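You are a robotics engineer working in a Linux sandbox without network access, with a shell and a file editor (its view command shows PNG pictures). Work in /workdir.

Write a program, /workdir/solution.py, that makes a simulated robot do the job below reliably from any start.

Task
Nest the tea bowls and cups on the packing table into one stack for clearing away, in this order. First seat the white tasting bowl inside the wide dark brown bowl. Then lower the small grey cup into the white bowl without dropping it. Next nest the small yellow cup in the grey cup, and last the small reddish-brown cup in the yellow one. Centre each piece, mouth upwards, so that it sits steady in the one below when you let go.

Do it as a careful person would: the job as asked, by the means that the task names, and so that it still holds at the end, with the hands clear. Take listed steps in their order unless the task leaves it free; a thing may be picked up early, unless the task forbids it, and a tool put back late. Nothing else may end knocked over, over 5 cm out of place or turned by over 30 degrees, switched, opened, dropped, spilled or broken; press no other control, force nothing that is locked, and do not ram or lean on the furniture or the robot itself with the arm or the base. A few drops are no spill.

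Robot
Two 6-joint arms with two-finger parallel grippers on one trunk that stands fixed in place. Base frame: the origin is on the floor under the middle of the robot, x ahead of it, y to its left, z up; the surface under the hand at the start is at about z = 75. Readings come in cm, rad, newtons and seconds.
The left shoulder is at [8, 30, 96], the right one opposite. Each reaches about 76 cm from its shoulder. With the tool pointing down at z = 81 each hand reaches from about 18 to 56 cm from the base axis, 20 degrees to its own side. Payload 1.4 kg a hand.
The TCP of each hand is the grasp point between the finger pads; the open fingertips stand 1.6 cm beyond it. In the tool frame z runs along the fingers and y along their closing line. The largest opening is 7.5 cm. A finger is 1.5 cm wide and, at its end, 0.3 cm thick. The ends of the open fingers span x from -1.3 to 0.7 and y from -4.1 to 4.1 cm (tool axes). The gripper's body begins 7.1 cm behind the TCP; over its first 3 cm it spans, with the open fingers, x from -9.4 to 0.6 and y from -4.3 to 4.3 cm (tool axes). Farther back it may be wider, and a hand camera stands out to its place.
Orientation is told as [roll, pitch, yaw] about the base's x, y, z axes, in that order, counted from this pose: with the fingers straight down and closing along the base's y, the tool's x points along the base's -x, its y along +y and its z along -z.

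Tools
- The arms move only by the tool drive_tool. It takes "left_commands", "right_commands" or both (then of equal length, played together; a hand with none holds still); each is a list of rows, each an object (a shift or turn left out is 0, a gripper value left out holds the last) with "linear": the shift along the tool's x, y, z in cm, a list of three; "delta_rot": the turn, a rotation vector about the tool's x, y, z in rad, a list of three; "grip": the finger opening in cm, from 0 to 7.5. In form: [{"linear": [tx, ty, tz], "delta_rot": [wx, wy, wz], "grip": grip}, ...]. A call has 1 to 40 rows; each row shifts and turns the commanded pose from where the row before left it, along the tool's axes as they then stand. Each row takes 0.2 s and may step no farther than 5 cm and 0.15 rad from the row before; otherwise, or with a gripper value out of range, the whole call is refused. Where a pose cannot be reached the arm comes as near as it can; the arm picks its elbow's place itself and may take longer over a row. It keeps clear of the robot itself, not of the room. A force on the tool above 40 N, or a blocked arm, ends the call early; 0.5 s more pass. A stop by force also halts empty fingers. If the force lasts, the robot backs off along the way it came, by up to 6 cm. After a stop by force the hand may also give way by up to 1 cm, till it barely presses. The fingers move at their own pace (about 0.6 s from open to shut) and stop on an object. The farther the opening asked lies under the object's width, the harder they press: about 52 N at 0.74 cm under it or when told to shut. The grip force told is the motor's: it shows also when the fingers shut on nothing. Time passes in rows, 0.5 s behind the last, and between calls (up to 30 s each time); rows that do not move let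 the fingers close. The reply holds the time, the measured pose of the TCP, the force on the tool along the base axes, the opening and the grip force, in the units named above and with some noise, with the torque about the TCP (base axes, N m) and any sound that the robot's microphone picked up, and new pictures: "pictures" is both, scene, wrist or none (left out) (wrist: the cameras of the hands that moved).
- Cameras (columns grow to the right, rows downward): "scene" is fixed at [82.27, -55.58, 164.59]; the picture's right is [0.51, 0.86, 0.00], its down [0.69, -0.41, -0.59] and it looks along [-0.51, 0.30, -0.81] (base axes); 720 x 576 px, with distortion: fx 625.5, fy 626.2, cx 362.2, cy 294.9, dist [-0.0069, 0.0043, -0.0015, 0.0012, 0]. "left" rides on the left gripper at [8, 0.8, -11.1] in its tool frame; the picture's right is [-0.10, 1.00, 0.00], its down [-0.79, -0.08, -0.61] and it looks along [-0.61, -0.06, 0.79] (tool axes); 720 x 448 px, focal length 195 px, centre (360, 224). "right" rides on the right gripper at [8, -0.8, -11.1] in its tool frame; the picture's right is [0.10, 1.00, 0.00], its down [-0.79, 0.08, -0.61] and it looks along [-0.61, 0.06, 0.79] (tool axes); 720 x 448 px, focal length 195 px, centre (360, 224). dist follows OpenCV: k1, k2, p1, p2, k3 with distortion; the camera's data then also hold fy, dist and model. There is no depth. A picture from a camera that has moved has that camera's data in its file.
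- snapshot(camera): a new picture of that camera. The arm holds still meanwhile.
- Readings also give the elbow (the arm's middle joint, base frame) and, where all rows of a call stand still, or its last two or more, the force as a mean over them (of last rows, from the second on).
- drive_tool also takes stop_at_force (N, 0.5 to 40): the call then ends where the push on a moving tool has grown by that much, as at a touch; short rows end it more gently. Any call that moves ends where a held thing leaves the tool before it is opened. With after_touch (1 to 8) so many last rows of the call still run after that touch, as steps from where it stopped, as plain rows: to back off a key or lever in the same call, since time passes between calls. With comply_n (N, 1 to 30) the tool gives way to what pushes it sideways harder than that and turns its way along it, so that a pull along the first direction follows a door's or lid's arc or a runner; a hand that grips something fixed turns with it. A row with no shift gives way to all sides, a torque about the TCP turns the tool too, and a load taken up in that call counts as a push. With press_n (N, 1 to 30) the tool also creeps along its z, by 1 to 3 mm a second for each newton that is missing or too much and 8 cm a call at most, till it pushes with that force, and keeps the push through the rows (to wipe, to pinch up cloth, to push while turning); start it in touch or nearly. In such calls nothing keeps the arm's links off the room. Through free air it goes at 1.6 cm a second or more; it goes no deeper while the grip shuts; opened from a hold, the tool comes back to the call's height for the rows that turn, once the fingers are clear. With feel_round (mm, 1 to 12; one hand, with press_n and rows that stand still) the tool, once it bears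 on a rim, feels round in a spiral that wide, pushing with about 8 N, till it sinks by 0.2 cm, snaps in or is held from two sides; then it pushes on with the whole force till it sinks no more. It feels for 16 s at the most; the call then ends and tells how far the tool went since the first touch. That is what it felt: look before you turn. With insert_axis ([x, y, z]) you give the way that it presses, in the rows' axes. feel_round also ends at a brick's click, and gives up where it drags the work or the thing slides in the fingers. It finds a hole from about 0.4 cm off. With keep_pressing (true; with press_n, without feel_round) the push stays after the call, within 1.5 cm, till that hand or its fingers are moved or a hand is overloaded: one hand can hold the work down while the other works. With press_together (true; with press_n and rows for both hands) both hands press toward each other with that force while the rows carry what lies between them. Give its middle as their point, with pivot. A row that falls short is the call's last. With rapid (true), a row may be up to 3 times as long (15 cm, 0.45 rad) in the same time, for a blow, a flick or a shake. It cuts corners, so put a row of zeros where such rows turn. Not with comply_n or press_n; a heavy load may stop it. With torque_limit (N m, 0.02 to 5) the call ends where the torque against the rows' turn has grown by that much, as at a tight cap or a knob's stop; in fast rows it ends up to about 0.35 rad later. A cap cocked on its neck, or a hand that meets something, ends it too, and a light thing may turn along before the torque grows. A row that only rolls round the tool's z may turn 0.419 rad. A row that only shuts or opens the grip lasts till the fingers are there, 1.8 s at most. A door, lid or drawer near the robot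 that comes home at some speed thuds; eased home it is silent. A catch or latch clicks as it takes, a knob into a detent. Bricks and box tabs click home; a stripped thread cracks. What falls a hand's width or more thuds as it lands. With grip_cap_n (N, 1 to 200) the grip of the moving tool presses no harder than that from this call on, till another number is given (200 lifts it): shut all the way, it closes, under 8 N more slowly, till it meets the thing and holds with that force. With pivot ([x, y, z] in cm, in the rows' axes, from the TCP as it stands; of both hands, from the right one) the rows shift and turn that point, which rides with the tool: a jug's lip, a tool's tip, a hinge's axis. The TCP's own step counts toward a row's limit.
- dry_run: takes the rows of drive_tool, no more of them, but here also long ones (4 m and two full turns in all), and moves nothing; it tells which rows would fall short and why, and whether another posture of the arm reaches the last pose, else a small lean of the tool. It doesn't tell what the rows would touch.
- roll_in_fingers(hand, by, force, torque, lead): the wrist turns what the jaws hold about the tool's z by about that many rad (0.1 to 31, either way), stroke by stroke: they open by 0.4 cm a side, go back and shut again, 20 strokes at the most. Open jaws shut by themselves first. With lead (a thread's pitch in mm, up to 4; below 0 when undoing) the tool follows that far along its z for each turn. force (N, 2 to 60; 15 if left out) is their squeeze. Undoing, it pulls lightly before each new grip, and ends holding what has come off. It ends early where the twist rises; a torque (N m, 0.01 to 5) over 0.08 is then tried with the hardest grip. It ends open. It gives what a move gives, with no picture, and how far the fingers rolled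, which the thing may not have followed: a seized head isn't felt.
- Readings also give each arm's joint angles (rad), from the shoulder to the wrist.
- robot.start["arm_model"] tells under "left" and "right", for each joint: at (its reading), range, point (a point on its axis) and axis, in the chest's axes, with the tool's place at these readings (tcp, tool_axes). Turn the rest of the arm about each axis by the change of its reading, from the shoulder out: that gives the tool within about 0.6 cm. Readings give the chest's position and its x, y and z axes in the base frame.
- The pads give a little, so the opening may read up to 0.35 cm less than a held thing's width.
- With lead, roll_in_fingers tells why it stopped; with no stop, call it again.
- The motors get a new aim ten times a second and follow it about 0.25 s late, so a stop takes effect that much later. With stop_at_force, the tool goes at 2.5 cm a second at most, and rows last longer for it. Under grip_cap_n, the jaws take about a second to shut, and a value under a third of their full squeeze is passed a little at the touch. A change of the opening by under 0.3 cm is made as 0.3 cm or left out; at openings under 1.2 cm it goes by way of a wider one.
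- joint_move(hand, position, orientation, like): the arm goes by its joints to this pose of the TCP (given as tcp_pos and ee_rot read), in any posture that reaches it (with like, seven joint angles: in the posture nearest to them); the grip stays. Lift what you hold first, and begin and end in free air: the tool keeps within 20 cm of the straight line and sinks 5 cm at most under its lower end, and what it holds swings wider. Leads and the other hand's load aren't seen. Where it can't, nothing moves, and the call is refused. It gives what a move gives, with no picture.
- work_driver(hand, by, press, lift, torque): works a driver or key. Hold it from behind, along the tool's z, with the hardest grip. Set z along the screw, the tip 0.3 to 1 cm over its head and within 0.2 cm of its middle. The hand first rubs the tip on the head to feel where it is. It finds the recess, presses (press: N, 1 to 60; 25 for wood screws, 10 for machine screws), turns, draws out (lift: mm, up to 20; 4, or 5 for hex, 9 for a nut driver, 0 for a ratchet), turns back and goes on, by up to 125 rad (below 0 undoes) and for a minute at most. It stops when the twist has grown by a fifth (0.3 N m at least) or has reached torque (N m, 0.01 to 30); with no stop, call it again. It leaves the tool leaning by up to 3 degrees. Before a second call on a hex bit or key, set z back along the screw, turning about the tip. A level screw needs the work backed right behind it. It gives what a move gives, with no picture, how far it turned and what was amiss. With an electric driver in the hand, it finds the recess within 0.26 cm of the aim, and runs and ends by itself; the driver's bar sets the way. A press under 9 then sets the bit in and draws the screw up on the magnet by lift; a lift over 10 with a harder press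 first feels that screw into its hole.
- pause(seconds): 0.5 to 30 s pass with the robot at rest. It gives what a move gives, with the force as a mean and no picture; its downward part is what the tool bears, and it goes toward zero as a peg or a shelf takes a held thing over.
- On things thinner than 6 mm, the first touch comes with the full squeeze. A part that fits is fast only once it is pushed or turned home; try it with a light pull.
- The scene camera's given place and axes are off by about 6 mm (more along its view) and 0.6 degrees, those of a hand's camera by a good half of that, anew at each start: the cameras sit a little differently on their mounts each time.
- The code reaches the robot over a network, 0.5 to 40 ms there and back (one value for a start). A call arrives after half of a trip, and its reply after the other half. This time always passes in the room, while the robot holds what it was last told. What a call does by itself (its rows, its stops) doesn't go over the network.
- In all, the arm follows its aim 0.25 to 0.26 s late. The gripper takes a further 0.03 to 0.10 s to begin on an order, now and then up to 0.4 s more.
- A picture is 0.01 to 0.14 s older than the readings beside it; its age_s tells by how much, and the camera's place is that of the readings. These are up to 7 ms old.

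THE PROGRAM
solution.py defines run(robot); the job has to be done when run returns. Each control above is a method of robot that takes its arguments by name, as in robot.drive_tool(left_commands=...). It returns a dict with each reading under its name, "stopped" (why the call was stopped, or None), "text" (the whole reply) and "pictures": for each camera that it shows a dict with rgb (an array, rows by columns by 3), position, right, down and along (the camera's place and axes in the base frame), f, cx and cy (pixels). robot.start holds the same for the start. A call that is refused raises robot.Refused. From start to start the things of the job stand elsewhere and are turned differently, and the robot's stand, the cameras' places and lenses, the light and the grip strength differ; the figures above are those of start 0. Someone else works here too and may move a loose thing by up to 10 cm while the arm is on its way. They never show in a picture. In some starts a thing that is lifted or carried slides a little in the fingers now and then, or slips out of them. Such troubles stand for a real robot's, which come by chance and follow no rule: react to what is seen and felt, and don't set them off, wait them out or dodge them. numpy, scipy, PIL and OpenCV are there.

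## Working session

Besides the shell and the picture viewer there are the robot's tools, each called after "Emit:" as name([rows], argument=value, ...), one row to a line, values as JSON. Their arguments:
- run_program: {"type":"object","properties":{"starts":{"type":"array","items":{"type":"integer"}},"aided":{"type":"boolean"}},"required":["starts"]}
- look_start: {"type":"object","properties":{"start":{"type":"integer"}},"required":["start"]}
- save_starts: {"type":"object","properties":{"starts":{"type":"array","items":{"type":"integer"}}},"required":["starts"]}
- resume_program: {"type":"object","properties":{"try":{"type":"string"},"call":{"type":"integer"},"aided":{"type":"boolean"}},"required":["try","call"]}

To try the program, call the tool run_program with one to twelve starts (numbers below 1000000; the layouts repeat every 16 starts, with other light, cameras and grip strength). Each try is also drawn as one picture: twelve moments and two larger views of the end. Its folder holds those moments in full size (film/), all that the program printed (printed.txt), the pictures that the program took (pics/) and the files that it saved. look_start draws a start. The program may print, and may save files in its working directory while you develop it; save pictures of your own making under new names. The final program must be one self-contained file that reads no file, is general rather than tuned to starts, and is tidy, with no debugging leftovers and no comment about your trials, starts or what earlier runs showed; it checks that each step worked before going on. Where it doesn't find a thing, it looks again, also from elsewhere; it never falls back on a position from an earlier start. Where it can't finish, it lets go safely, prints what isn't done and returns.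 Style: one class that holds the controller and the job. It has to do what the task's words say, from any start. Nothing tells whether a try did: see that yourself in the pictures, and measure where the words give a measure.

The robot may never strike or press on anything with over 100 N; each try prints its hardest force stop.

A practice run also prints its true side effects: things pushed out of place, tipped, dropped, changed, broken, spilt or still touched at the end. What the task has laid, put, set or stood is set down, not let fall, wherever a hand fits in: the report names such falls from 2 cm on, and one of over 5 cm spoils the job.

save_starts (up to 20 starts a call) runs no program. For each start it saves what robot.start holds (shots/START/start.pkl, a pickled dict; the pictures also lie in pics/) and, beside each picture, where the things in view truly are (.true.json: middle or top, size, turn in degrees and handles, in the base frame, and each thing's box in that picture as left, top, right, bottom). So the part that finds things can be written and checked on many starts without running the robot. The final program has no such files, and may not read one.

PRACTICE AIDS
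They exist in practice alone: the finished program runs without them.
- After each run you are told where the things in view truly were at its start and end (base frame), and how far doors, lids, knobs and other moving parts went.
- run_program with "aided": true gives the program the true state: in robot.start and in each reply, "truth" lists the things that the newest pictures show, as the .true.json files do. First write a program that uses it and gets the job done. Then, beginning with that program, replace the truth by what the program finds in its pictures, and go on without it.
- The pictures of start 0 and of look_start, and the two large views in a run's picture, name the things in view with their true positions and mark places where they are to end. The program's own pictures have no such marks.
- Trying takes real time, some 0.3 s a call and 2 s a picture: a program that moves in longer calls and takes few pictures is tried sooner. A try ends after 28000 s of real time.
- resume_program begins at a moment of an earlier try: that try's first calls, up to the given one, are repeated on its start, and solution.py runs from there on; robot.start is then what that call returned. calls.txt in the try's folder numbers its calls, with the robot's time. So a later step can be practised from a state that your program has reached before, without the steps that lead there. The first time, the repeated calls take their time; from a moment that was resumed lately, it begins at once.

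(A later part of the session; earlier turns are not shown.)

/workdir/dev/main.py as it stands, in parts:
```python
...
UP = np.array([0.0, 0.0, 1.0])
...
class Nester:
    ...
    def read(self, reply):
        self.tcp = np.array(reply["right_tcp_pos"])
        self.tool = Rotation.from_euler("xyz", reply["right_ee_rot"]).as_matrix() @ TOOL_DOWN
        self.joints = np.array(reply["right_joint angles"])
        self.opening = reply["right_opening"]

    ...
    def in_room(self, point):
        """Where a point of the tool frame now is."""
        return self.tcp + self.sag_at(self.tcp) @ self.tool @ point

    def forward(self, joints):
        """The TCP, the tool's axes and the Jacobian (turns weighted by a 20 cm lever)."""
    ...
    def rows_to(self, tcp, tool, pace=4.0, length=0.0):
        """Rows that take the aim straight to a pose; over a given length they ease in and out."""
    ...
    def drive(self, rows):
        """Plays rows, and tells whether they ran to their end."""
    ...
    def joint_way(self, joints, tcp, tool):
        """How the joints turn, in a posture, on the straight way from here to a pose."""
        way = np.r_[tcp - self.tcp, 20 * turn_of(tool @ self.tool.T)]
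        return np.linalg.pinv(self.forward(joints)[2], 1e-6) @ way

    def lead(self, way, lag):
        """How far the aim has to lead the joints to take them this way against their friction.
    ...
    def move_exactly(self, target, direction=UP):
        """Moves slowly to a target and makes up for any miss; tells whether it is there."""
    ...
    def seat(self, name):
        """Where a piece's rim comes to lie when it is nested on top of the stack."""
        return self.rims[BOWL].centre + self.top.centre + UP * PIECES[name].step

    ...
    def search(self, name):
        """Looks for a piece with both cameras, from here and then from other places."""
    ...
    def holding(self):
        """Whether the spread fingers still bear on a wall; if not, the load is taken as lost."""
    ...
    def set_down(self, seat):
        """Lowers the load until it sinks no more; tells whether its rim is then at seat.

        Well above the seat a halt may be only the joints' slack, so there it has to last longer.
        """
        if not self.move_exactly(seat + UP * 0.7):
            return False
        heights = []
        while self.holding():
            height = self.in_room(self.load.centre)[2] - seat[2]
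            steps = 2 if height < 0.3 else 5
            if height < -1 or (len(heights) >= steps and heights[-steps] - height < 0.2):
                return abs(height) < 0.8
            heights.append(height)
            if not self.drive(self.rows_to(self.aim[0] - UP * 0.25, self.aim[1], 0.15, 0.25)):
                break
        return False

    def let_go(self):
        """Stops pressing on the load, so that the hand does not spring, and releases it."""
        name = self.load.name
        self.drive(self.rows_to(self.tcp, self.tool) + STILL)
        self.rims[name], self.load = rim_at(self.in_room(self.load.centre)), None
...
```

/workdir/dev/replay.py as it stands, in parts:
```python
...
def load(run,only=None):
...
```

```bash
cd /workdir; grep -v "TRUE" runs/028_start58203/trace.txt | cut -c1-170 | sed -n 1,75p; grep RELEASE runs/028_start58203/trace.txt; grep TRUE runs/028_start58203/trace.txt | cut -c1-130 | uniq
```

```text
PICK ('grey',)
  t=80.7 n=6 pt=[ 58.76 -20.58  85.99] lag=[-0.09  0.03 -0.71] lean=17 F=[-0.8 -0.5 -0.9] op=1.57
      move [0.   0.   0.67] err [ 0.01  0.03 -0.01] tilt [-0.   0.1]
  t=82.5 n=6 pt=[ 58.99 -20.43  85.93] lag=[-0.08 -0.01 -0.53] lean=18 F=[ 1.4 -1.   0. ] op=1.57
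      move [0.24 0.08 0.01] err [-0.01  0.07 -0.07] tilt [-0.8 -0.3]
   #0 see grey [ 66.3  -17.57  77.86] d=[ 7.3   2.93 -0.34] n=[-0.1  0. ] q=0.61 seen=0.71 sag=[-2.1  1.5]
  t=86.1 n=11 pt=[ 66.47 -17.63  86.24] lag=[ 0.07 -0.26  0.62] lean=35 F=[6.4 0.6 2.2] op=1.57
      move [7.3  2.86 0.07] err [ 0.19 -0.06  0.24] tilt [-17.   -3.5]
   #1 see grey [ 66.06 -17.2   78.3 ] d=[-0.23  0.37  0.45] n=[-2.8 -0.8] q=0.58 seen=1.00 sag=[-2.   1.6]
  t=89.5 n=11 pt=[ 65.55 -17.17  79.85] lag=[ 0.16 -0.19  0.63] lean=27 F=[-6.2 -1.6  0.8] op=1.57
      move [-0.8   0.32 -6.49] err [-0.05  0.15  0.15] tilt [-9.3 -1.9]
   #2 see grey [ 65.81 -17.28  78.3 ] d=[0.21 0.04 0.01] n=[ 2.9 -0.1] q=0.76 seen=0.84 sag=[-2.2  4.5]
  t=92.1 n=9 pt=[ 65.9  -17.25  77.18] lag=[0.22 0.22 0.97] lean=30 F=[-1.4 -0.2  2.2] op=1.57
      move [ 0.34 -0.11 -2.67] err [-0.07  0.04 -0.04] tilt [-12.3  -2.5]
  t=97.7 grip 5.2 -> 3.33 pt=[ 66.22 -17.34  77.05]
  t=101.1 n=14 pt=[ 65.92 -17.19  87.82] lag=[-0.22  0.06 -1.15] lean=34 F=[ 4.4  0.5 -1.3] op=3.33
      move [0.   0.   9.55] err [-0.05  0.09 -0.08] tilt [-3.1 -0.6]
PLACE ('grey',)
  t=115.5 n=67 pt=[ 40.18 -38.23  87.85] lag=[-0.02  0.21 -0.36] lean=30 F=[ 3.1  0.3 -1.9] op=3.34
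      move [-25.62 -21.21   0.08] err [-0.12  0.17 -0.05] tilt [ 0.4 -0.7]
   load grey [-0.6   0.02  0.29] d [-0.09 -0.09 -0.07] 7.6 !!SLIDE 
   #3 see brown [ 40.35 -38.62  81.05] d=[ 0.05 -0.22  0.05] n=[0.4 0.5] q=0.68 seen=0.76 sag=[-2.9  1.6]
   #4 see white [ 40.45 -38.46  80.12] d=[0.06 0.1  0.07] n=[-0.6  0.2] q=0.89 seen=0.87 sag=[-2.3  1.4]
  t=119.4 n=10 pt=[ 40.4  -38.42  84.38] lag=[-0.18  0.14 -0.06] lean=23 F=[-2.7  0.2 -0.1] op=3.34
      move [ 0.26 -0.13 -3.46] err [-0.05  0.03 -0.12] tilt [ 0.4 -0.5]
   load grey [-0.56  0.14  0.31] d [0.04 0.12 0.03] 1.6  
   #5 see brown [ 40.38 -38.54  80.97] d=[-0.01  0.01 -0.08] n=[0.5 0.3] q=0.75 seen=0.70 sag=[-2.3  1.4]
  t=122.2 n=8 pt=[ 40.35 -38.36  81.8 ] lag=[-0.05 -0.02  0.21] lean=23 F=[-1.3 -0.3  2.3] op=3.34
      move [ 0.07 -0.13 -2.43] err [-0.12  0.07 -0.12] tilt [ 0.6 -0.5]
   load grey [-0.64  0.05  0.24] d [-0.08 -0.09 -0.07] 2.8  
   #6 see brown [ 40.44 -38.37  80.98] d=[0.03 0.16 0.01] n=[0.3 0. ] q=0.68 seen=0.73 sag=[-1.9  1. ]
  t=125.4 n=8 pt=[ 40.7 -38.2  80.1] lag=[-0.45  0.07  0.01] lean=21 F=[-4.  -0.5  1.2] op=3.34
      move [ 0.14  0.19 -1.84] err [0.18 0.07 0.04] tilt [-0.4 -0.2]
  t=126.3 n=2 pt=[ 40.76 -38.19  79.81] lag=[-0.39  0.08 -0.03] lean=21 F=[-1.5 -0.3  2. ] op=3.34
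  t=127.3 n=2 pt=[ 40.93 -38.23  79.64] lag=[-0.22  0.04  0.05] lean=22 F=[-2.6  0.7  0.8] op=3.34
  t=128.2 n=2 pt=[ 41.06 -38.25  79.43] lag=[-0.09  0.02  0.09] lean=22 F=[-1.3  0.1  1.7] op=3.34
  t=129.1 n=2 pt=[ 41.13 -38.26  79.31] lag=[-0.02  0.01  0.22] lean=22 F=[-1.6 -0.2  1.7] op=3.34
  t=130.0 n=2 pt=[ 41.1  -38.26  79.12] lag=[-0.05  0.01  0.28] lean=22 F=[ 1.3 -2.5  2. ] op=3.34
  t=130.9 n=2 pt=[ 41.11 -38.28  79.08] lag=[-0.04 -0.01  0.49] lean=22 F=[-0.9 -0.6  5.5] op=3.34
  t=131.9 n=2 pt=[ 41.29 -38.31  79.08] lag=[ 0.14 -0.04  0.73] lean=22 F=[-0.7  0.3  7.4] op=3.34
SETDOWN True [ 0.77 -0.04 -0.28] F [-0.7  0.3  7.4]
  t=133.0 n=3 pt=[ 41.32 -38.36  79.12] lag=[ 0.03 -0.05  0.04] lean=22 F=[-0.4 -0.2  2.5] op=3.34
  t=134.3 grip 1.6 -> 1.56 pt=[ 41.25 -38.28  77.64]
  t=138.1 n=16 pt=[ 41.15 -38.24  85.82] lag=[-0.27  0.02 -0.69] lean=17 F=[-0.3  0.5 -1.6] op=1.56
      move [0.   0.   8.36] err [-0.1   0.03 -0.18] tilt [ 0.1 -0.2]
RELEASE [[40.5, -38.2], [40.1, -38.3], [40.7, -38.2]] [[40.9, -38.5], [40.1, -38.3], [40.8, -38.6]]
  t=139.8 n=6 pt=[ 40.57 -38.44  85.88] lag=[ 0.18  0.19 -0.36] lean=17 F=[ 3.3 -0.6 -0.1] op=1.56
      move [-0.7  -0.13  0.18] err [ 0.12 -0.07 -0.12] tilt [0.2 0.1]
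   #7 see brown [ 40.45 -38.59  80.94] d=[ 0.   -0.22 -0.05] n=[0.  0.1] q=0.76 seen=0.89 sag=[-1.8  0.7]
   #8 see grey [ 41.14 -38.93  79.18] d=[ 0.63 -0.46 -0.12] n=[-1.2 -1.3] q=0.83 seen=1.00 sag=[-1.7  0.7]
SEATED grey False
PICK ('grey',)
  t=141.9 n=6 pt=[ 40.93 -38.83  85.7 ] lag=[-0.15  0.21 -0.06] lean=16 F=[-4.   2.7 -0.5] op=1.56
      move [ 0.57 -0.5   0.12] err [-0.21  0.1  -0.3 ] tilt [ 0.5 -0.2]
   #9 see grey [ 41.16 -38.91  79.08] d=[ 0.02  0.02 -0.1 ] n=[-1.9 -0.9] q=0.84 seen=1.00 sag=[-1.7  0.7]
  t=145.3 n=11 pt=[ 40.99 -38.96  80.35] lag=[ 0.17 -0.02  0.36] lean=18 F=[0.5 1.  1.8] op=1.56
      move [ 0.19 -0.1  -5.2 ] err [-0.13 -0.03 -0.15] tilt [ 0.5 -0.6]
   #10 see grey [ 41.27 -38.91  79.05] d=[ 0.11 -0.   -0.03] n=[-3.8  0.6] q=0.66 seen=0.82 sag=[-1.7  0.7]
  t=148.5 n=12 pt=[ 41.11 -38.8   77.7 ] lag=[ 0.16 -0.06  0.34] lean=20 F=[ 0.4 -0.5  2.5] op=1.56
      move [ 0.36  0.04 -2.43] err [-0.24  0.12 -0.23] tilt [ 0.4 -0.4]
  t=150.0 n=5 pt=[ 41.37 -38.94  77.85] lag=[-0.48  0.16 -0.59] lean=21 F=[ 0.1 -1.  -2.3] op=1.56
      move [ 0.24 -0.12  0.23] err [ 0.02 -0.02 -0.07] tilt [ 0.1 -0. ]
  t=155.6 grip 5.2 -> 3.55 pt=[ 41.48 -38.96  77.88]
  t=159.1 n=15 pt=[ 41.14 -39.    87.58] lag=[-0.42  0.04 -1.01] lean=17 F=[ 0.9 -0.2 -3.1] op=3.55
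      move [0.   0.   8.85] err [-0.13 -0.09 -0.32] tilt [0.3 0.3]
PLACE ('grey',)
  t=160.8 n=6 pt=[ 40.57 -38.54  87.95] lag=[ 0.04 -0.15 -0.42] lean=17 F=[ 3.6 -2.1 -1.3] op=3.57
      move [-0.69  0.42  0.32] err [0.12 0.03 0.05] tilt [-0.1 -0.1]
   load grey [-0.4   0.1   0.39] d [-0.14  0.09 -0.04] 4.7  
   #11 see brown [ 40.49 -38.34  80.92] d=[ 0.04  0.24 -0.02] n=[-0. -0.] q=0.76 seen=0.71 sag=[-1.7  0.7]
   #12 see white [ 41.11 -38.64  80.05] d=[ 0.56 -0.4   0.07] n=[-0.9  0.1] q=0.96 seen=0.74 sag=[-1.8  0.8]
  t=164.7 n=12 pt=[ 41.   -38.69  84.23] lag=[0.01 0.01 0.17] lean=21 F=[-0.6  0.3  1.5] op=3.58
      move [ 0.4  -0.16 -3.59] err [-0.11 -0.05 -0.2 ] tilt [ 0.6 -0.2]
   load grey [-0.48  0.14  0.42] d [-0.08  0.04  0.03] 2.0  
   #13 see brown [ 40.48 -38.45  80.97] d=[-0.01 -0.11  0.05] n=[ 0.2 -0.1] q=0.75 seen=0.70 sag=[-1.8  0.8]
RELEASE [[40.5, -38.2], [40.1, -38.3], [40.7, -38.2]] [[40.9, -38.5], [40.1, -38.3], [40.8, -38.6]]
RELEASE [[40.9, -38.6], [40.1, -38.3], [40.7, -38.6]] [[40.9, -38.6], [40.1, -38.3], [40.7, -38.6]]
   TRUE [('tasti', [40.3, -38.2, 77.9], 0), ('slop ', [40.1, -38.3, 78.1], 0), ('tea c', [65.6, -17.5, 76.7], 0), ('tea c', [46.4,
   TRUE [('tasti', [40.3, -38.2, 77.9], 0), ('slop ', [40.1, -38.3, 78.1], 0), ('tea c', [39.8, -38.1, 86.6], 7), ('tea c', [46.4,
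   TRUE [('tasti', [40.3, -38.2, 77.9], 0), ('slop ', [40.1, -38.3, 78.1], 0), ('tea c', [39.9, -38.2, 83.1], 1), ('tea c', [46.4,
   TRUE [('tasti', [40.3, -38.2, 77.9], 0), ('slop ', [40.1, -38.3, 78.1], 0), ('tea c', [39.8, -38.4, 80.6], 1), ('tea c', [46.4,
   TRUE [('tasti', [40.9, -38.5, 77.9], 0), ('slop ', [40.1, -38.3, 78.1], 0), ('tea c', [40.8, -38.6, 77.8], 0), ('tea c', [46.4,
   TRUE [('tasti', [40.9, -38.6, 77.9], 0), ('slop ', [40.1, -38.3, 78.1], 0), ('tea c', [40.1, -38.5, 86.8], 5), ('tea c', [46.4,
   TRUE [('tasti', [40.9, -38.6, 77.9], 0), ('slop ', [40.1, -38.3, 78.1], 0), ('tea c', [40.6, -38.6, 83.0], 1), ('tea c', [46.4,
   TRUE [('tasti', [40.9, -38.6, 77.9], 0), ('slop ', [40.1, -38.3, 78.1], 0), ('tea c', [40.2, -38.5, 80.3], 3), ('tea c', [46.4,
   TRUE [('tasti', [40.9, -38.6, 77.9], 0), ('slop ', [40.1, -38.3, 78.1], 0), ('tea c', [40.7, -38.6, 77.8], 0), ('tea c', [46.4,
```

```bash
cd /workdir; cat > dev/sd.py <<'EOF'
import sys,re,glob,numpy as np
np.set_printoptions(precision=2,suppress=True,linewidth=200)
def v(l,k): return np.array([float(x) for x in re.search(k+r'=?\[([^\]]*)\]',l).group(1).split()])
D=[];S=[]
for d in sorted(sum([glob.glob(f'runs/{a}*') for a in sys.argv[1:]],[])):
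    L=open(d+'/trace.txt').read().split('\n')
    for i,l in enumerate(L):
        if l.startswith('PLACE'): name=l[8:-3]
        if l.startswith('SETDOWN True'):
            j=i-1
            while L[j].startswith('  t='): j-=1
            seq=[L[j-1]]+L[j+1:i]
            P=np.array([v(x,'pt') for x in seq]);G=np.array([v(x,'lag') for x in seq])
            rel=next((x for x in L[i:i+12] if x.startswith('RELEASE')),None);sh=''
            if rel:
                a,b=[np.array(eval(x)) for x in re.findall(r'\[\[.*?\]\]',rel)]
                if a.shape==b.shape: sh=np.linalg.norm(a-b,axis=1); S.append(sh.max())
            D.append(np.linalg.norm((P[-1]-P[0])[:2]))
            print(d[5:],f'{name:6s}','n',len(seq)-1,'lag0',G[0],'lagE',G[-1],'drift',(P[-1]-P[0])[:2],'end',v(l,'True '),sh)
print('drift mean/max',np.mean(D),np.max(D),'release',S and (np.mean(S),np.max(S)))
EOF
python3 dev/sd.py 019 022 028
```

```text
019_start19 white  n 5 lag0 [-0.1  -0.11  0.13] lagE [ 0.09 -0.15  0.77] drift [ 0.19 -0.04] end [ 0.15 -0.08  0.03] 
019_start19 grey   n 5 lag0 [ 0.21 -0.22  0.25] lagE [ 0.26 -0.23  0.76] drift [ 0.05 -0.01] end [ 0.17 -0.12 -0.14] 
019_start19 yellow n 5 lag0 [-0.07 -0.04  0.11] lagE [-0.05 -0.09  0.66] drift [ 0.02 -0.05] end [ 0.35 -0.09  0.08] 
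019_start19 red    n 4 lag0 [ 0.03 -0.14  0.29] lagE [ 0.09 -0.17  0.5 ] drift [ 0.07 -0.03] end [ 0.03 -0.04 -0.14] 
019_start24 white  n 5 lag0 [-0.21 -0.02  0.22] lagE [-0.22 -0.03  0.74] drift [-0.01 -0.01] end [-0.17 -0.11 -0.06] 
019_start24 grey   n 5 lag0 [-0.35 -0.05  0.05] lagE [ 0.05 -0.13  0.55] drift [ 0.4  -0.08] end [ 0.41 -0.12 -0.06] 
019_start24 yellow n 4 lag0 [-0.11 -0.01  0.36] lagE [-0.01  0.02  0.97] drift [0.1  0.03] end [-0.11  0.04  0.12] 
019_start24 red    n 5 lag0 [-0.13  0.11  0.41] lagE [0.15 0.05 0.98] drift [ 0.28 -0.06] end [ 0.06 -0.02 -0.1 ] 
019_start30 white  n 5 lag0 [-0.15 -0.21  0.21] lagE [-0.16 -0.05  0.62] drift [-0.01  0.16] end [-0.04  0.11 -0.15] 
019_start30 grey   n 4 lag0 [-0.22  0.21  0.22] lagE [-0.09  0.08  0.68] drift [ 0.13 -0.13] end [ 0.15 -0.09  0.15] 
019_start30 yellow n 6 lag0 [-0.37  0.04  0.11] lagE [-0.26 -0.02  1.16] drift [ 0.11 -0.06] end [ 0.2  -0.04  0.3 ] 
019_start30 red    n 4 lag0 [-0.   -0.1   0.48] lagE [ 0.03 -0.04  0.78] drift [0.03 0.06] end [-0.01  0.07  0.08] 
019_start40 white  n 5 lag0 [-0.15 -0.04  0.18] lagE [-0.12 -0.08  0.6 ] drift [ 0.03 -0.03] end [-0.03 -0.08 -0.19] 
019_start40 grey   n 5 lag0 [-0.47 -0.03  0.04] lagE [-0.15 -0.03  0.52] drift [0.33 0.  ] end [ 0.44  0.06 -0.03] 
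019_start40 yellow n 4 lag0 [0.06 0.2  0.44] lagE [0.06 0.06 0.76] drift [ 0.   -0.14] end [-0.02 -0.01  0.07] 
019_start40 red    n 5 lag0 [-0.06  0.11  0.36] lagE [0.27 0.05 0.88] drift [ 0.34 -0.06] end [ 0.17 -0.07 -0.13] 
022_start47012 white  n 5 lag0 [-0.16  0.08  0.2 ] lagE [-0.08  0.07  0.71] drift [ 0.08 -0.01] end [-0.03 -0.01 -0.07] 
022_start47012 grey   n 4 lag0 [-0.46  0.09 -0.02] lagE [-0.32  0.06  0.64] drift [ 0.14 -0.03] end [ 0.02 -0.02  0.23] 
022_start47012 yellow n 6 lag0 [-0.3   0.14 -0.01] lagE [-0.18  0.08  1.27] drift [ 0.12 -0.06] end [ 0.13 -0.12  0.35] 
022_start47012 red    n 4 lag0 [-0.09 -0.2   0.3 ] lagE [ 0.14 -0.21  0.77] drift [ 0.24 -0.01] end [0.14 0.02 0.04] 
022_start58203 white  n 4 lag0 [-0.08  0.13  0.28] lagE [-0.12  0.11  0.61] drift [-0.04 -0.02] end [-0.06 -0.04  0.11] 
022_start58203 grey   n 4 lag0 [-0.02 -0.04  0.36] lagE [-0.03  0.01  0.61] drift [-0.01  0.05] end [-0.13  0.11 -0.05] 
022_start58203 yellow n 4 lag0 [-0.02  0.19  0.27] lagE [0.09 0.01 0.78] drift [ 0.12 -0.18] end [-0.02 -0.02  0.13] 
022_start58203 red    n 5 lag0 [-0.    0.01  0.33] lagE [ 0.09 -0.02  0.84] drift [ 0.09 -0.03] end [ 0.03  0.12 -0.08] 
028_start58203 grey   n 7 lag0 [-0.45  0.07  0.01] lagE [ 0.14 -0.04  0.73] drift [ 0.59 -0.11] end [ 0.77 -0.04 -0.28] [0.5  0.   0.41]
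028_start58203 grey   n 5 lag0 [-0.02  0.02  0.18] lagE [ 0.22 -0.05  0.61] drift [ 0.24 -0.07] end [ 0.16 -0.05 -0.27] [0. 0. 0.]
drift mean/max 0.17067161252451918 0.6001666435249426 release (np.float64(0.24999999999999858), np.float64(0.49999999999999717))
```

```bash
cd /workdir; python3 - <<'EOF'
p='dev/main.py'
s=open(p).read()
def rep(a,b):
    global s
    assert s.count(a)==1,a
    s=s.replace(a,b)
rep('''        if not self.move_exactly(seat + UP * 0.7):
            return False
        heights = []
        while self.holding():
            height = self.in_room(self.load.centre)[2] - seat[2]
            steps = 2 if height < 0.3 else 5
            if height < -1 or (len(heights) >= steps and heights[-steps] - height < 0.2):
                return abs(height) < 0.8
            heights.append(height)
            if not self.drive(self.rows_to(self.aim[0] - UP * 0.25, self.aim[1], 0.15, 0.25)):
                break
        return False
''','''        if not self.move_exactly(seat + UP * 0.7):
            return False
        down = self.joint_way(self.joints, self.tcp - UP, self.tool)
        lag = self.joint_way(self.joints, *self.aim)
        aim, tool = self.forward(self.joints + self.lead(down, lag))[:2]
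        path = []
        while self.holding():
            path.append(self.in_room(self.load.centre) - seat)
            height = path[-1][2]
            steps = 2 if height < 0.3 else 5
            if height < -1 or (len(path) > steps and path[-1 - steps][2] - height < 0.15):
                return abs(height) < 0.8
            shift = np.r_[(path[0] - path[-1])[:2], -0.2 * len(path)]
            if not self.drive(self.rows_to(aim + shift, tool, 0.3, 0.2)):
                break
        return False
''')
rep('''        """Lowers the load until it sinks no more; tells whether its rim is then at seat.
''','''        """Lowers the load straight until it sinks no more; tells whether its rim is then at seat.
''')
open(p,'w').write(s)
EOF
awk 'length>100{print FILENAME": "FNR}' dev/main.py; cat dev/main.py dev/trace.py > solution.py
```

```text
(no output)
```

Emit:
run_program(starts=[47012,58203,24,40,1612,1610], aided=true)

```text
start 47012: the program ran to its end; ended at 242 s after 129 calls; force stops 0; side effects: none; picture: runs/029_start47012/film.png
truly, at the start (base frame, cm): tasting bowl middle [38.2, -14.4, 77.3], turned 26.0 degrees; slop bowl middle [39.0, -38.8, 78.1], turned -3.0 degrees; tea cup middle [58.8, -25.6, 76.7], turned 90.0 degrees; tea cup middle [39.7, -55.8, 76.7], turned 152.0 degrees; tea cup middle [55.5, -49.5, 76.7], turned -55.0 degrees; display turntable plug middle [37.0, 44.0, 85.0], turned 90.0 degrees; display turntable cord middle [40.6, 39.8, 76.6]; turntable plate middle [53.5, 32.0, 79.0], turned to -0.0 degrees (shut 0.0, open 360.0); display turntable middle [54.8, 32.0, 76.7], turned 90.0 degrees; teapot lid middle [52.5, -22.0, 81.0], turned 122.0 degrees; teapot middle [51.9, -22.7, 77.8], turned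 52.0 degrees; tea cloth middle [41.9, 6.4, 75.1], its own corners [[48.0, -5.8, 75.1], [51.4, 15.6, 75.1], [36.4, 18.2, 75.1], [33.0, -3.2, 75.2]], 100% lying open; tea jar middle [56.7, -36.3, 78.3], turned 90.0 degrees; turntable key middle [63.0, 32.0, 77.5], slid to -0.0 (shut 0.0, open 0.2); kettle base plug middle [37.0, 66.0, 85.0], turned 90.0 degrees; cork stopper middle [64.1, -38.3, 81.6], turned 90.0 degrees
truly, at the end (base frame, cm): tasting bowl middle [38.9, -38.8, 77.9], turned -15.0 degrees; slop bowl middle [39.0, -38.8, 78.1], turned -3.0 degrees; tea cup middle [39.1, -38.7, 77.8], turned 70.0 degrees; tea cup middle [39.1, -38.7, 79.8], turned 174.0 degrees; tea cup middle [39.0, -38.7, 81.9], turned -55.0 degrees; display turntable plug middle [37.0, 44.0, 85.0], turned 90.0 degrees; teapot lid middle [52.5, -22.0, 81.0], turned 122.0 degrees; display turntable cord middle [40.6, 39.8, 76.6]; teapot middle [51.9, -22.7, 77.8], turned 52.0 degrees; tea jar middle [56.7, -36.3, 78.3], turned 90.0 degrees; turntable plate middle [53.5, 32.0, 79.0], turned to -0.0 degrees (shut 0.0, open 360.0); display turntable middle [54.8, 32.0, 76.7], turned 90.0 degrees; cork stopper middle [64.1, -38.3, 81.6], turned 90.0 degrees; teapot lid middle [60.2, -15.9, 81.2], turned 162.0 degrees; tea cloth middle [41.9, 6.4, 75.1], its own corners [[48.0, -5.8, 75.1], [51.4, 15.6, 75.1], [36.4, 18.2, 75.1], [33.0, -3.2, 75.2]], 100% lying open; teapot middle [59.2, -16.0, 77.9], turned 3.0 degrees
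truly, parts that move: turntable plate turns from 0 (shut) to 360 (open) degrees: -0 at the start, -0 to -0 on the way, -0 at the end; turntable key slides from 0 (shut) to 2 (open) mm: -0 at the start, -0 to -0 on the way, -0 at the end; ink pad lid turns from 0 (shut) to 180 (open) degrees: 180 at the start, 180 to 180 on the way, 180 at the end; dial turns from 0 (shut) to 355 (open) degrees: 0 at the start, 0 to 0 on the way, 0 at the end
The white bowl is 0.2 cm off centre, -0.1 cm above its seat and tilted by 1 degrees.
The grey cup is 0.2 cm off centre, -0.1 cm above its seat and tilted by 1 degrees.
The yellow cup is 0.0 cm off centre, +0.1 cm above its seat and tilted by 2 degrees.
The reddish-brown cup is 0.2 cm off centre, +0.2 cm above its seat and tilted by 8 degrees.
The reddish-brown cup is 0.2 cm off centre, +0.2 cm above its seat and tilted by 1 degrees.
The stack is complete.

start 58203: the program ran to its end; ended at 230 s after 126 calls; force stops 0; side effects: none; picture: runs/029_start58203/film.png
truly, at the start (base frame, cm): tasting bowl middle [38.0, -7.1, 77.3], turned 113.0 degrees; slop bowl middle [40.1, -38.3, 78.1], turned 75.0 degrees; tea cup middle [58.8, -20.6, 76.7], turned 90.0 degrees; tea cup middle [46.4, -55.3, 76.7], turned -58.0 degrees; tea cup middle [55.2, -40.8, 76.7], turned -157.0 degrees; display turntable plug middle [37.0, 49.0, 85.0], turned 90.0 degrees; display turntable cord middle [40.6, 44.8, 76.6]; turntable plate middle [53.5, 37.0, 79.0], turned to -0.0 degrees (shut 0.0, open 360.0); tea cloth middle [41.9, 11.4, 75.1], its own corners [[48.0, -0.8, 75.1], [51.4, 20.6, 75.1], [36.4, 23.2, 75.1], [33.0, 1.8, 75.2]], 100% lying open; display turntable middle [54.8, 37.0, 76.7], turned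 90.0 degrees; teapot lid middle [52.5, -17.0, 81.0], turned 122.0 degrees; teapot middle [51.9, -17.7, 77.8], turned 52.0 degrees; turntable key middle [63.0, 37.0, 77.5], slid to -0.0 (shut 0.0, open 0.2); tea jar middle [56.7, -31.3, 78.3], turned 90.0 degrees; worn gift box lid middle [60.7, 5.3, 82.0], turned 92.0 degrees; rubber stamp middle [42.0, -65.0, 78.9], turned 90.0 degrees
truly, at the end (base frame, cm): tasting bowl middle [39.9, -38.2, 77.9], turned 62.0 degrees; slop bowl middle [40.1, -38.3, 78.1], turned 75.0 degrees; tea cup middle [40.0, -38.4, 77.8], turned 67.0 degrees; tea cup middle [40.0, -38.4, 79.8], turned -39.0 degrees; tea cup middle [40.0, -38.4, 81.7], turned -158.0 degrees; display turntable plug middle [37.0, 49.0, 85.0], turned 90.0 degrees; teapot lid middle [52.5, -17.0, 81.0], turned 122.0 degrees; display turntable cord middle [40.6, 44.8, 76.6]; tea jar middle [56.7, -31.3, 78.3], turned 90.0 degrees; teapot middle [51.9, -17.7, 77.8], turned 52.0 degrees; turntable plate middle [53.5, 37.0, 79.0], turned to -0.0 degrees (shut 0.0, open 360.0); tea cloth middle [41.9, 11.4, 75.1], its own corners [[48.0, -0.8, 75.1], [51.4, 20.6, 75.1], [36.4, 23.2, 75.1], [33.0, 1.8, 75.2]], 100% lying open; cork stopper middle [64.1, -33.3, 81.6], turned 90.0 degrees; display turntable middle [54.8, 37.0, 76.7], turned 90.0 degrees; tea caddy middle [64.1, -33.3, 78.2], turned 90.0 degrees; clay teapot lid middle [66.9, -26.2, 80.7], turned 90.0 degrees
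truly, parts that move: turntable plate turns from 0 (shut) to 360 (open) degrees: -0 at the start, -0 to -0 on the way, -0 at the end; turntable key slides from 0 (shut) to 2 (open) mm: -0 at the start, -0 to -0 on the way, -0 at the end; ink pad lid turns from 0 (shut) to 180 (open) degrees: 180 at the start, 180 to 180 on the way, 180 at the end; dial turns from 0 (shut) to 355 (open) degrees: 0 at the start, 0 to 0 on the way, 0 at the end
The white bowl is 0.3 cm off centre, +0.1 cm above its seat and tilted by 0 degrees.
The grey cup is 0.2 cm off centre, -0.2 cm above its seat and tilted by 1 degrees.
The yellow cup is 0.0 cm off centre, +0.1 cm above its seat and tilted by 2 degrees.
The reddish-brown cup is 0.2 cm off centre, +0.1 cm above its seat and tilted by 1 degrees.
The stack is complete.

start 24: the program ran to its end; ended at 204 s after 108 calls; force stops 0; side effects: none; picture: runs/029_start24/film.png
truly, at the start (base frame, cm): tasting bowl middle [43.4, -6.6, 77.3], turned 170.0 degrees; slop bowl middle [47.7, -37.1, 78.1], turned -87.0 degrees; tea cup middle [63.8, -20.6, 76.7], turned 90.0 degrees; tea cup middle [43.8, -50.5, 76.7], turned -140.0 degrees; tea cup middle [61.3, -44.9, 76.7], turned -176.0 degrees; display turntable plug middle [42.0, 49.0, 85.0], turned 90.0 degrees; display turntable cord middle [45.6, 44.8, 76.6]; tea cloth middle [46.9, 11.4, 75.1], its own corners [[53.0, -0.8, 75.1], [56.4, 20.6, 75.1], [41.4, 23.2, 75.1], [38.0, 1.8, 75.2]], 100% lying open; turntable plate middle [58.5, 37.0, 79.0], turned to -0.0 degrees (shut 0.0, open 360.0); display turntable middle [59.8, 37.0, 76.7], turned 90.0 degrees; teapot lid middle [57.5, -17.0, 81.0], turned 122.0 degrees; teapot middle [56.9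, -17.7, 77.8], turned 52.0 degrees; tea jar middle [61.7, -31.3, 78.3], turned 90.0 degrees
truly, at the end (base frame, cm): tasting bowl middle [47.6, -37.0, 77.9], turned 128.0 degrees; slop bowl middle [47.7, -37.1, 78.1], turned -87.0 degrees; tea cup middle [47.4, -37.0, 77.8], turned 74.0 degrees; tea cup middle [47.4, -37.0, 79.8], turned -120.0 degrees; tea cup middle [47.3, -36.9, 81.9], turned -170.0 degrees; display turntable plug middle [42.0, 49.0, 85.0], turned 90.0 degrees; display turntable cord middle [45.6, 44.8, 76.6]; teapot lid middle [57.4, -17.0, 81.0], turned 121.0 degrees; teapot middle [56.8, -17.7, 77.8], turned 50.0 degrees; tea jar middle [61.7, -31.3, 78.3], turned 90.0 degrees; tea cloth middle [46.9, 11.4, 75.1], its own corners [[53.0, -0.8, 75.1], [56.4, 20.6, 75.1], [41.4, 23.2, 75.1], [38.0, 1.8, 75.2]], 100% lying open; turntable plate middle [58.5, 37.0, 79.0], turned to -0.0 degrees (shut 0.0, open 360.0); display turntable middle [59.8, 37.0, 76.7], turned 90.0 degrees; cork stopper middle [69.1, -33.3, 81.6], turned 90.0 degrees; tea caddy middle [69.1, -33.3, 78.2], turned 90.0 degrees; rubber stamp middle [47.0, -65.0, 78.9], turned 90.0 degrees
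truly, parts that move: turntable plate turns from 0 (shut) to 360 (open) degrees: -0 at the start, -0 to -0 on the way, -0 at the end; ink pad lid turns from 0 (shut) to 180 (open) degrees: 180 at the start, 180 to 180 on the way, 180 at the end; dial turns from 0 (shut) to 355 (open) degrees: 0 at the start, 0 to 0 on the way, 0 at the end
The white bowl is 0.2 cm off centre, +0.0 cm above its seat and tilted by 0 degrees.
The grey cup is 0.2 cm off centre, -0.1 cm above its seat and tilted by 1 degrees.
The yellow cup is 0.1 cm off centre, +0.1 cm above its seat and tilted by 2 degrees.
The reddish-brown cup is 0.2 cm off centre, +0.1 cm above its seat and tilted by 2 degrees.
The stack is complete.

start 40: the program ran to its end; ended at 252 s after 139 calls; force stops 0; side effects: none; picture: runs/029_start40/film.png
truly, at the start (base frame, cm): tasting bowl middle [43.4, -6.6, 77.3], turned 170.0 degrees; slop bowl middle [47.7, -37.1, 78.1], turned -87.0 degrees; tea cup middle [63.8, -20.6, 76.7], turned 90.0 degrees; tea cup middle [43.8, -50.5, 76.7], turned -140.0 degrees; tea cup middle [61.3, -44.9, 76.7], turned -176.0 degrees; display turntable plug middle [42.0, 49.0, 85.0], turned 90.0 degrees; display turntable cord middle [45.6, 44.8, 76.6]; tea cloth middle [46.9, 11.4, 75.1], its own corners [[53.0, -0.8, 75.1], [56.4, 20.6, 75.1], [41.4, 23.2, 75.1], [38.0, 1.8, 75.2]], 100% lying open; turntable plate middle [58.5, 37.0, 79.0], turned to -0.0 degrees (shut 0.0, open 360.0); display turntable middle [59.8, 37.0, 76.7], turned 90.0 degrees; teapot lid middle [57.5, -17.0, 81.0], turned 122.0 degrees; teapot middle [56.9, -17.7, 77.8], turned 52.0 degrees; tea jar middle [61.7, -31.3, 78.3], turned 90.0 degrees; rubber stamp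 middle [47.0, -65.0, 78.9], turned 90.0 degrees; cork stopper middle [69.1, -33.3, 81.6], turned 90.0 degrees
truly, at the end (base frame, cm): tasting bowl middle [47.8, -37.5, 77.9], turned 129.0 degrees; slop bowl middle [47.7, -37.1, 78.1], turned -87.0 degrees; tea cup middle [47.6, -37.6, 77.8], turned 96.0 degrees; tea cup middle [47.6, -37.5, 79.8], turned -122.0 degrees; tea cup middle [47.6, -37.6, 81.8], turned -168.0 degrees; display turntable plug middle [42.0, 49.0, 85.0], turned 90.0 degrees; display turntable cord middle [45.6, 44.8, 76.6]; teapot lid middle [57.4, -17.0, 81.0], turned 121.0 degrees; tea jar middle [61.7, -31.3, 78.3], turned 90.0 degrees; teapot middle [56.9, -17.7, 77.8], turned 51.0 degrees; tea cloth middle [46.9, 11.4, 75.1], its own corners [[53.0, -0.8, 75.1], [56.4, 20.6, 75.1], [41.4, 23.2, 75.1], [38.0, 1.8, 75.2]], 100% lying open; turntable plate middle [58.5, 37.0, 79.0], turned to -0.0 degrees (shut 0.0, open 360.0); display turntable middle [59.8, 37.0, 76.7], turned 90.0 degrees; cork stopper middle [69.1, -33.3, 81.6], turned 90.0 degrees; tea caddy middle [69.1, -33.3, 78.2], turned 90.0 degrees; rubber stamp middle [47.0, -65.0, 78.9], turned 90.0 degrees
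truly, parts that move: turntable plate turns from 0 (shut) to 360 (open) degrees: -0 at the start, -0 to -0 on the way, -0 at the end; ink pad lid turns from 0 (shut) to 180 (open) degrees: 180 at the start, 180 to 180 on the way, 180 at the end; dial turns from 0 (shut) to 355 (open) degrees: 0 at the start, 0 to 0 on the way, 0 at the end
The white bowl is 0.1 cm off centre, -0.1 cm above its seat and tilted by 0 degrees.
The grey cup is 0.7 cm off centre, -0.1 cm above its seat and tilted by 1 degrees.
The grey cup is 0.1 cm off centre, -0.1 cm above its seat and tilted by 2 degrees.
The yellow cup is 0.0 cm off centre, +0.0 cm above its seat and tilted by 2 degrees.
The reddish-brown cup is 0.2 cm off centre, +0.2 cm above its seat and tilted by 2 degrees.
The stack is complete.

start 1612: the program ran to its end; ended at 212 s after 115 calls; force stops 0; side effects: none; picture: runs/029_start1612/film.png
truly, at the start (base frame, cm): tasting bowl middle [39.2, -13.9, 77.3], turned 95.0 degrees; slop bowl middle [38.6, -42.5, 78.1], turned 159.0 degrees; tea cup middle [58.8, -25.6, 76.7], turned 90.0 degrees; tea cup middle [40.1, -56.4, 76.7], turned -2.0 degrees; tea cup middle [55.9, -48.1, 76.7], turned 68.0 degrees; display turntable plug middle [37.0, 44.0, 85.0], turned 90.0 degrees; display turntable cord middle [40.6, 39.8, 76.6]; turntable plate middle [53.5, 32.0, 79.0], turned to -0.0 degrees (shut 0.0, open 360.0); display turntable middle [54.8, 32.0, 76.7], turned 90.0 degrees; teapot lid middle [52.5, -22.0, 81.0], turned 122.0 degrees; teapot middle [51.9, -22.7, 77.8], turned 52.0 degrees; tea cloth middle [41.9, 6.4, 75.1], its own corners [[48.0, -5.8, 75.1], [51.4, 15.6, 75.1], [36.4, 18.2, 75.1], [33.0, -3.2, 75.2]], 100%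 lying open; tea jar middle [56.7, -36.3, 78.3], turned 90.0 degrees; kettle base plug middle [37.0, 66.0, 85.0], turned 90.0 degrees; cork stopper middle [64.1, -38.3, 81.6], turned 90.0 degrees; teapot lid middle [60.2, -15.9, 81.2], turned 162.0 degrees
truly, at the end (base frame, cm): tasting bowl middle [38.5, -42.4, 77.9], turned 44.0 degrees; slop bowl middle [38.6, -42.5, 78.1], turned 159.0 degrees; tea cup middle [38.4, -42.4, 77.8], turned 61.0 degrees; tea cup middle [38.4, -42.4, 79.8], turned 14.0 degrees; tea cup middle [38.3, -42.5, 81.8], turned 67.0 degrees; display turntable plug middle [37.0, 44.0, 85.0], turned 90.0 degrees; teapot lid middle [52.5, -22.0, 81.0], turned 122.0 degrees; display turntable cord middle [40.6, 39.8, 76.6]; teapot middle [51.9, -22.7, 77.8], turned 51.0 degrees; tea jar middle [56.7, -36.3, 78.3], turned 90.0 degrees; turntable plate middle [53.5, 32.0, 79.0], turned to -0.0 degrees (shut 0.0, open 360.0); display turntable middle [54.8, 32.0, 76.7], turned 90.0 degrees; cork stopper middle [64.1, -38.3, 81.6], turned 90.0 degrees; teapot lid middle [60.2, -15.9, 81.2], turned 162.0 degrees; teapot middle [59.2, -16.0, 77.9], turned 3.0 degrees; tea caddy middle [64.1, -38.3, 78.2], turned 90.0 degrees
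truly, parts that move: turntable plate turns from 0 (shut) to 360 (open) degrees: -0 at the start, -0 to -0 on the way, -0 at the end; ink pad lid turns from 0 (shut) to 180 (open) degrees: 180 at the start, 180 to 180 on the way, 180 at the end; dial turns from 0 (shut) to 355 (open) degrees: 0 at the start, 0 to 0 on the way, 0 at the end
The white bowl is 0.2 cm off centre, +0.0 cm above its seat and tilted by 0 degrees.
The grey cup is 0.2 cm off centre, -0.1 cm above its seat and tilted by 1 degrees.
The yellow cup is 0.0 cm off centre, +0.0 cm above its seat and tilted by 1 degrees.
The reddish-brown cup is 0.2 cm off centre, +0.2 cm above its seat and tilted by 2 degrees.
The stack is complete.

start 1610: the program ran to its end; ended at 232 s after 124 calls; force stops 0; side effects: none; picture: runs/029_start1610/film.png
truly, at the start (base frame, cm): tasting bowl middle [39.0, -15.0, 77.3], turned 90.0 degrees; slop bowl middle [40.7, -36.3, 78.1], turned 83.0 degrees; tea cup middle [58.8, -20.6, 76.7], turned 90.0 degrees; tea cup middle [43.8, -52.3, 76.7], turned -25.0 degrees; tea cup middle [56.9, -42.4, 76.7], turned -27.0 degrees; display turntable plug middle [37.0, 49.0, 85.0], turned 90.0 degrees; display turntable cord middle [40.6, 44.8, 76.6]; turntable plate middle [53.5, 37.0, 79.0], turned to -0.0 degrees (shut 0.0, open 360.0); tea cloth middle [41.9, 11.4, 75.1], its own corners [[48.0, -0.8, 75.1], [51.4, 20.6, 75.1], [36.4, 23.2, 75.1], [33.0, 1.8, 75.2]], 100% lying open; display turntable middle [54.8, 37.0, 76.7], turned 90.0 degrees; teapot lid middle [52.5, -17.0, 81.0], turned 122.0 degrees; teapot middle [51.9, -17.7, 77.8], turned 52.0 degrees; tea jar middle [56.7, -31.3, 78.3], turned 90.0 degrees; worn gift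 box lid middle [60.7, 5.3, 82.0], turned 92.0 degrees; kettle base plug middle [37.0, 71.0, 85.0], turned 90.0 degrees; cork stopper middle [64.1, -33.3, 81.6], turned 90.0 degrees
truly, at the end (base frame, cm): tasting bowl middle [40.9, -36.2, 77.9], turned 55.0 degrees; slop bowl middle [40.7, -36.3, 78.1], turned 83.0 degrees; tea cup middle [41.0, -36.1, 77.8], turned 66.0 degrees; tea cup middle [41.0, -36.1, 79.8], turned -3.0 degrees; tea cup middle [40.9, -36.1, 81.8], turned -23.0 degrees; display turntable plug middle [37.0, 49.0, 85.0], turned 90.0 degrees; teapot lid middle [52.5, -17.0, 81.0], turned 122.0 degrees; display turntable cord middle [40.6, 44.8, 76.6]; tea jar middle [56.7, -31.3, 78.3], turned 90.0 degrees; teapot middle [51.9, -17.7, 77.8], turned 52.0 degrees; turntable plate middle [53.5, 37.0, 79.0], turned to -0.0 degrees (shut 0.0, open 360.0); tea cloth middle [41.9, 11.4, 75.1], its own corners [[48.0, -0.8, 75.1], [51.4, 20.6, 75.1], [36.4, 23.2, 75.1], [33.0, 1.8, 75.2]], 100% lying open; cork stopper middle [64.1, -33.3, 81.6], turned 90.0 degrees; display turntable middle [54.8, 37.0, 76.7], turned 90.0 degrees; tea caddy middle [64.1, -33.3, 78.2], turned 90.0 degrees; clay teapot lid middle [66.9, -26.2, 80.7], turned 90.0 degrees
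truly, parts that move: turntable plate turns from 0 (shut) to 360 (open) degrees: -0 at the start, -0 to -0 on the way, -0 at the end; ink pad lid turns from 0 (shut) to 180 (open) degrees: 180 at the start, 180 to 180 on the way, 180 at the end; dial turns from 0 (shut) to 355 (open) degrees: 0 at the start, 0 to 0 on the way, 0 at the end
The white bowl is 0.2 cm off centre, +0.1 cm above its seat and tilted by 0 degrees.
The grey cup is 0.0 cm off centre, -0.1 cm above its seat and tilted by 1 degrees.
The yellow cup is 0.1 cm off centre, +0.1 cm above its seat and tilted by 3 degrees.
The reddish-brown cup is 0.2 cm off centre, +0.2 cm above its seat and tilted by 1 degrees.
The stack is complete.
```

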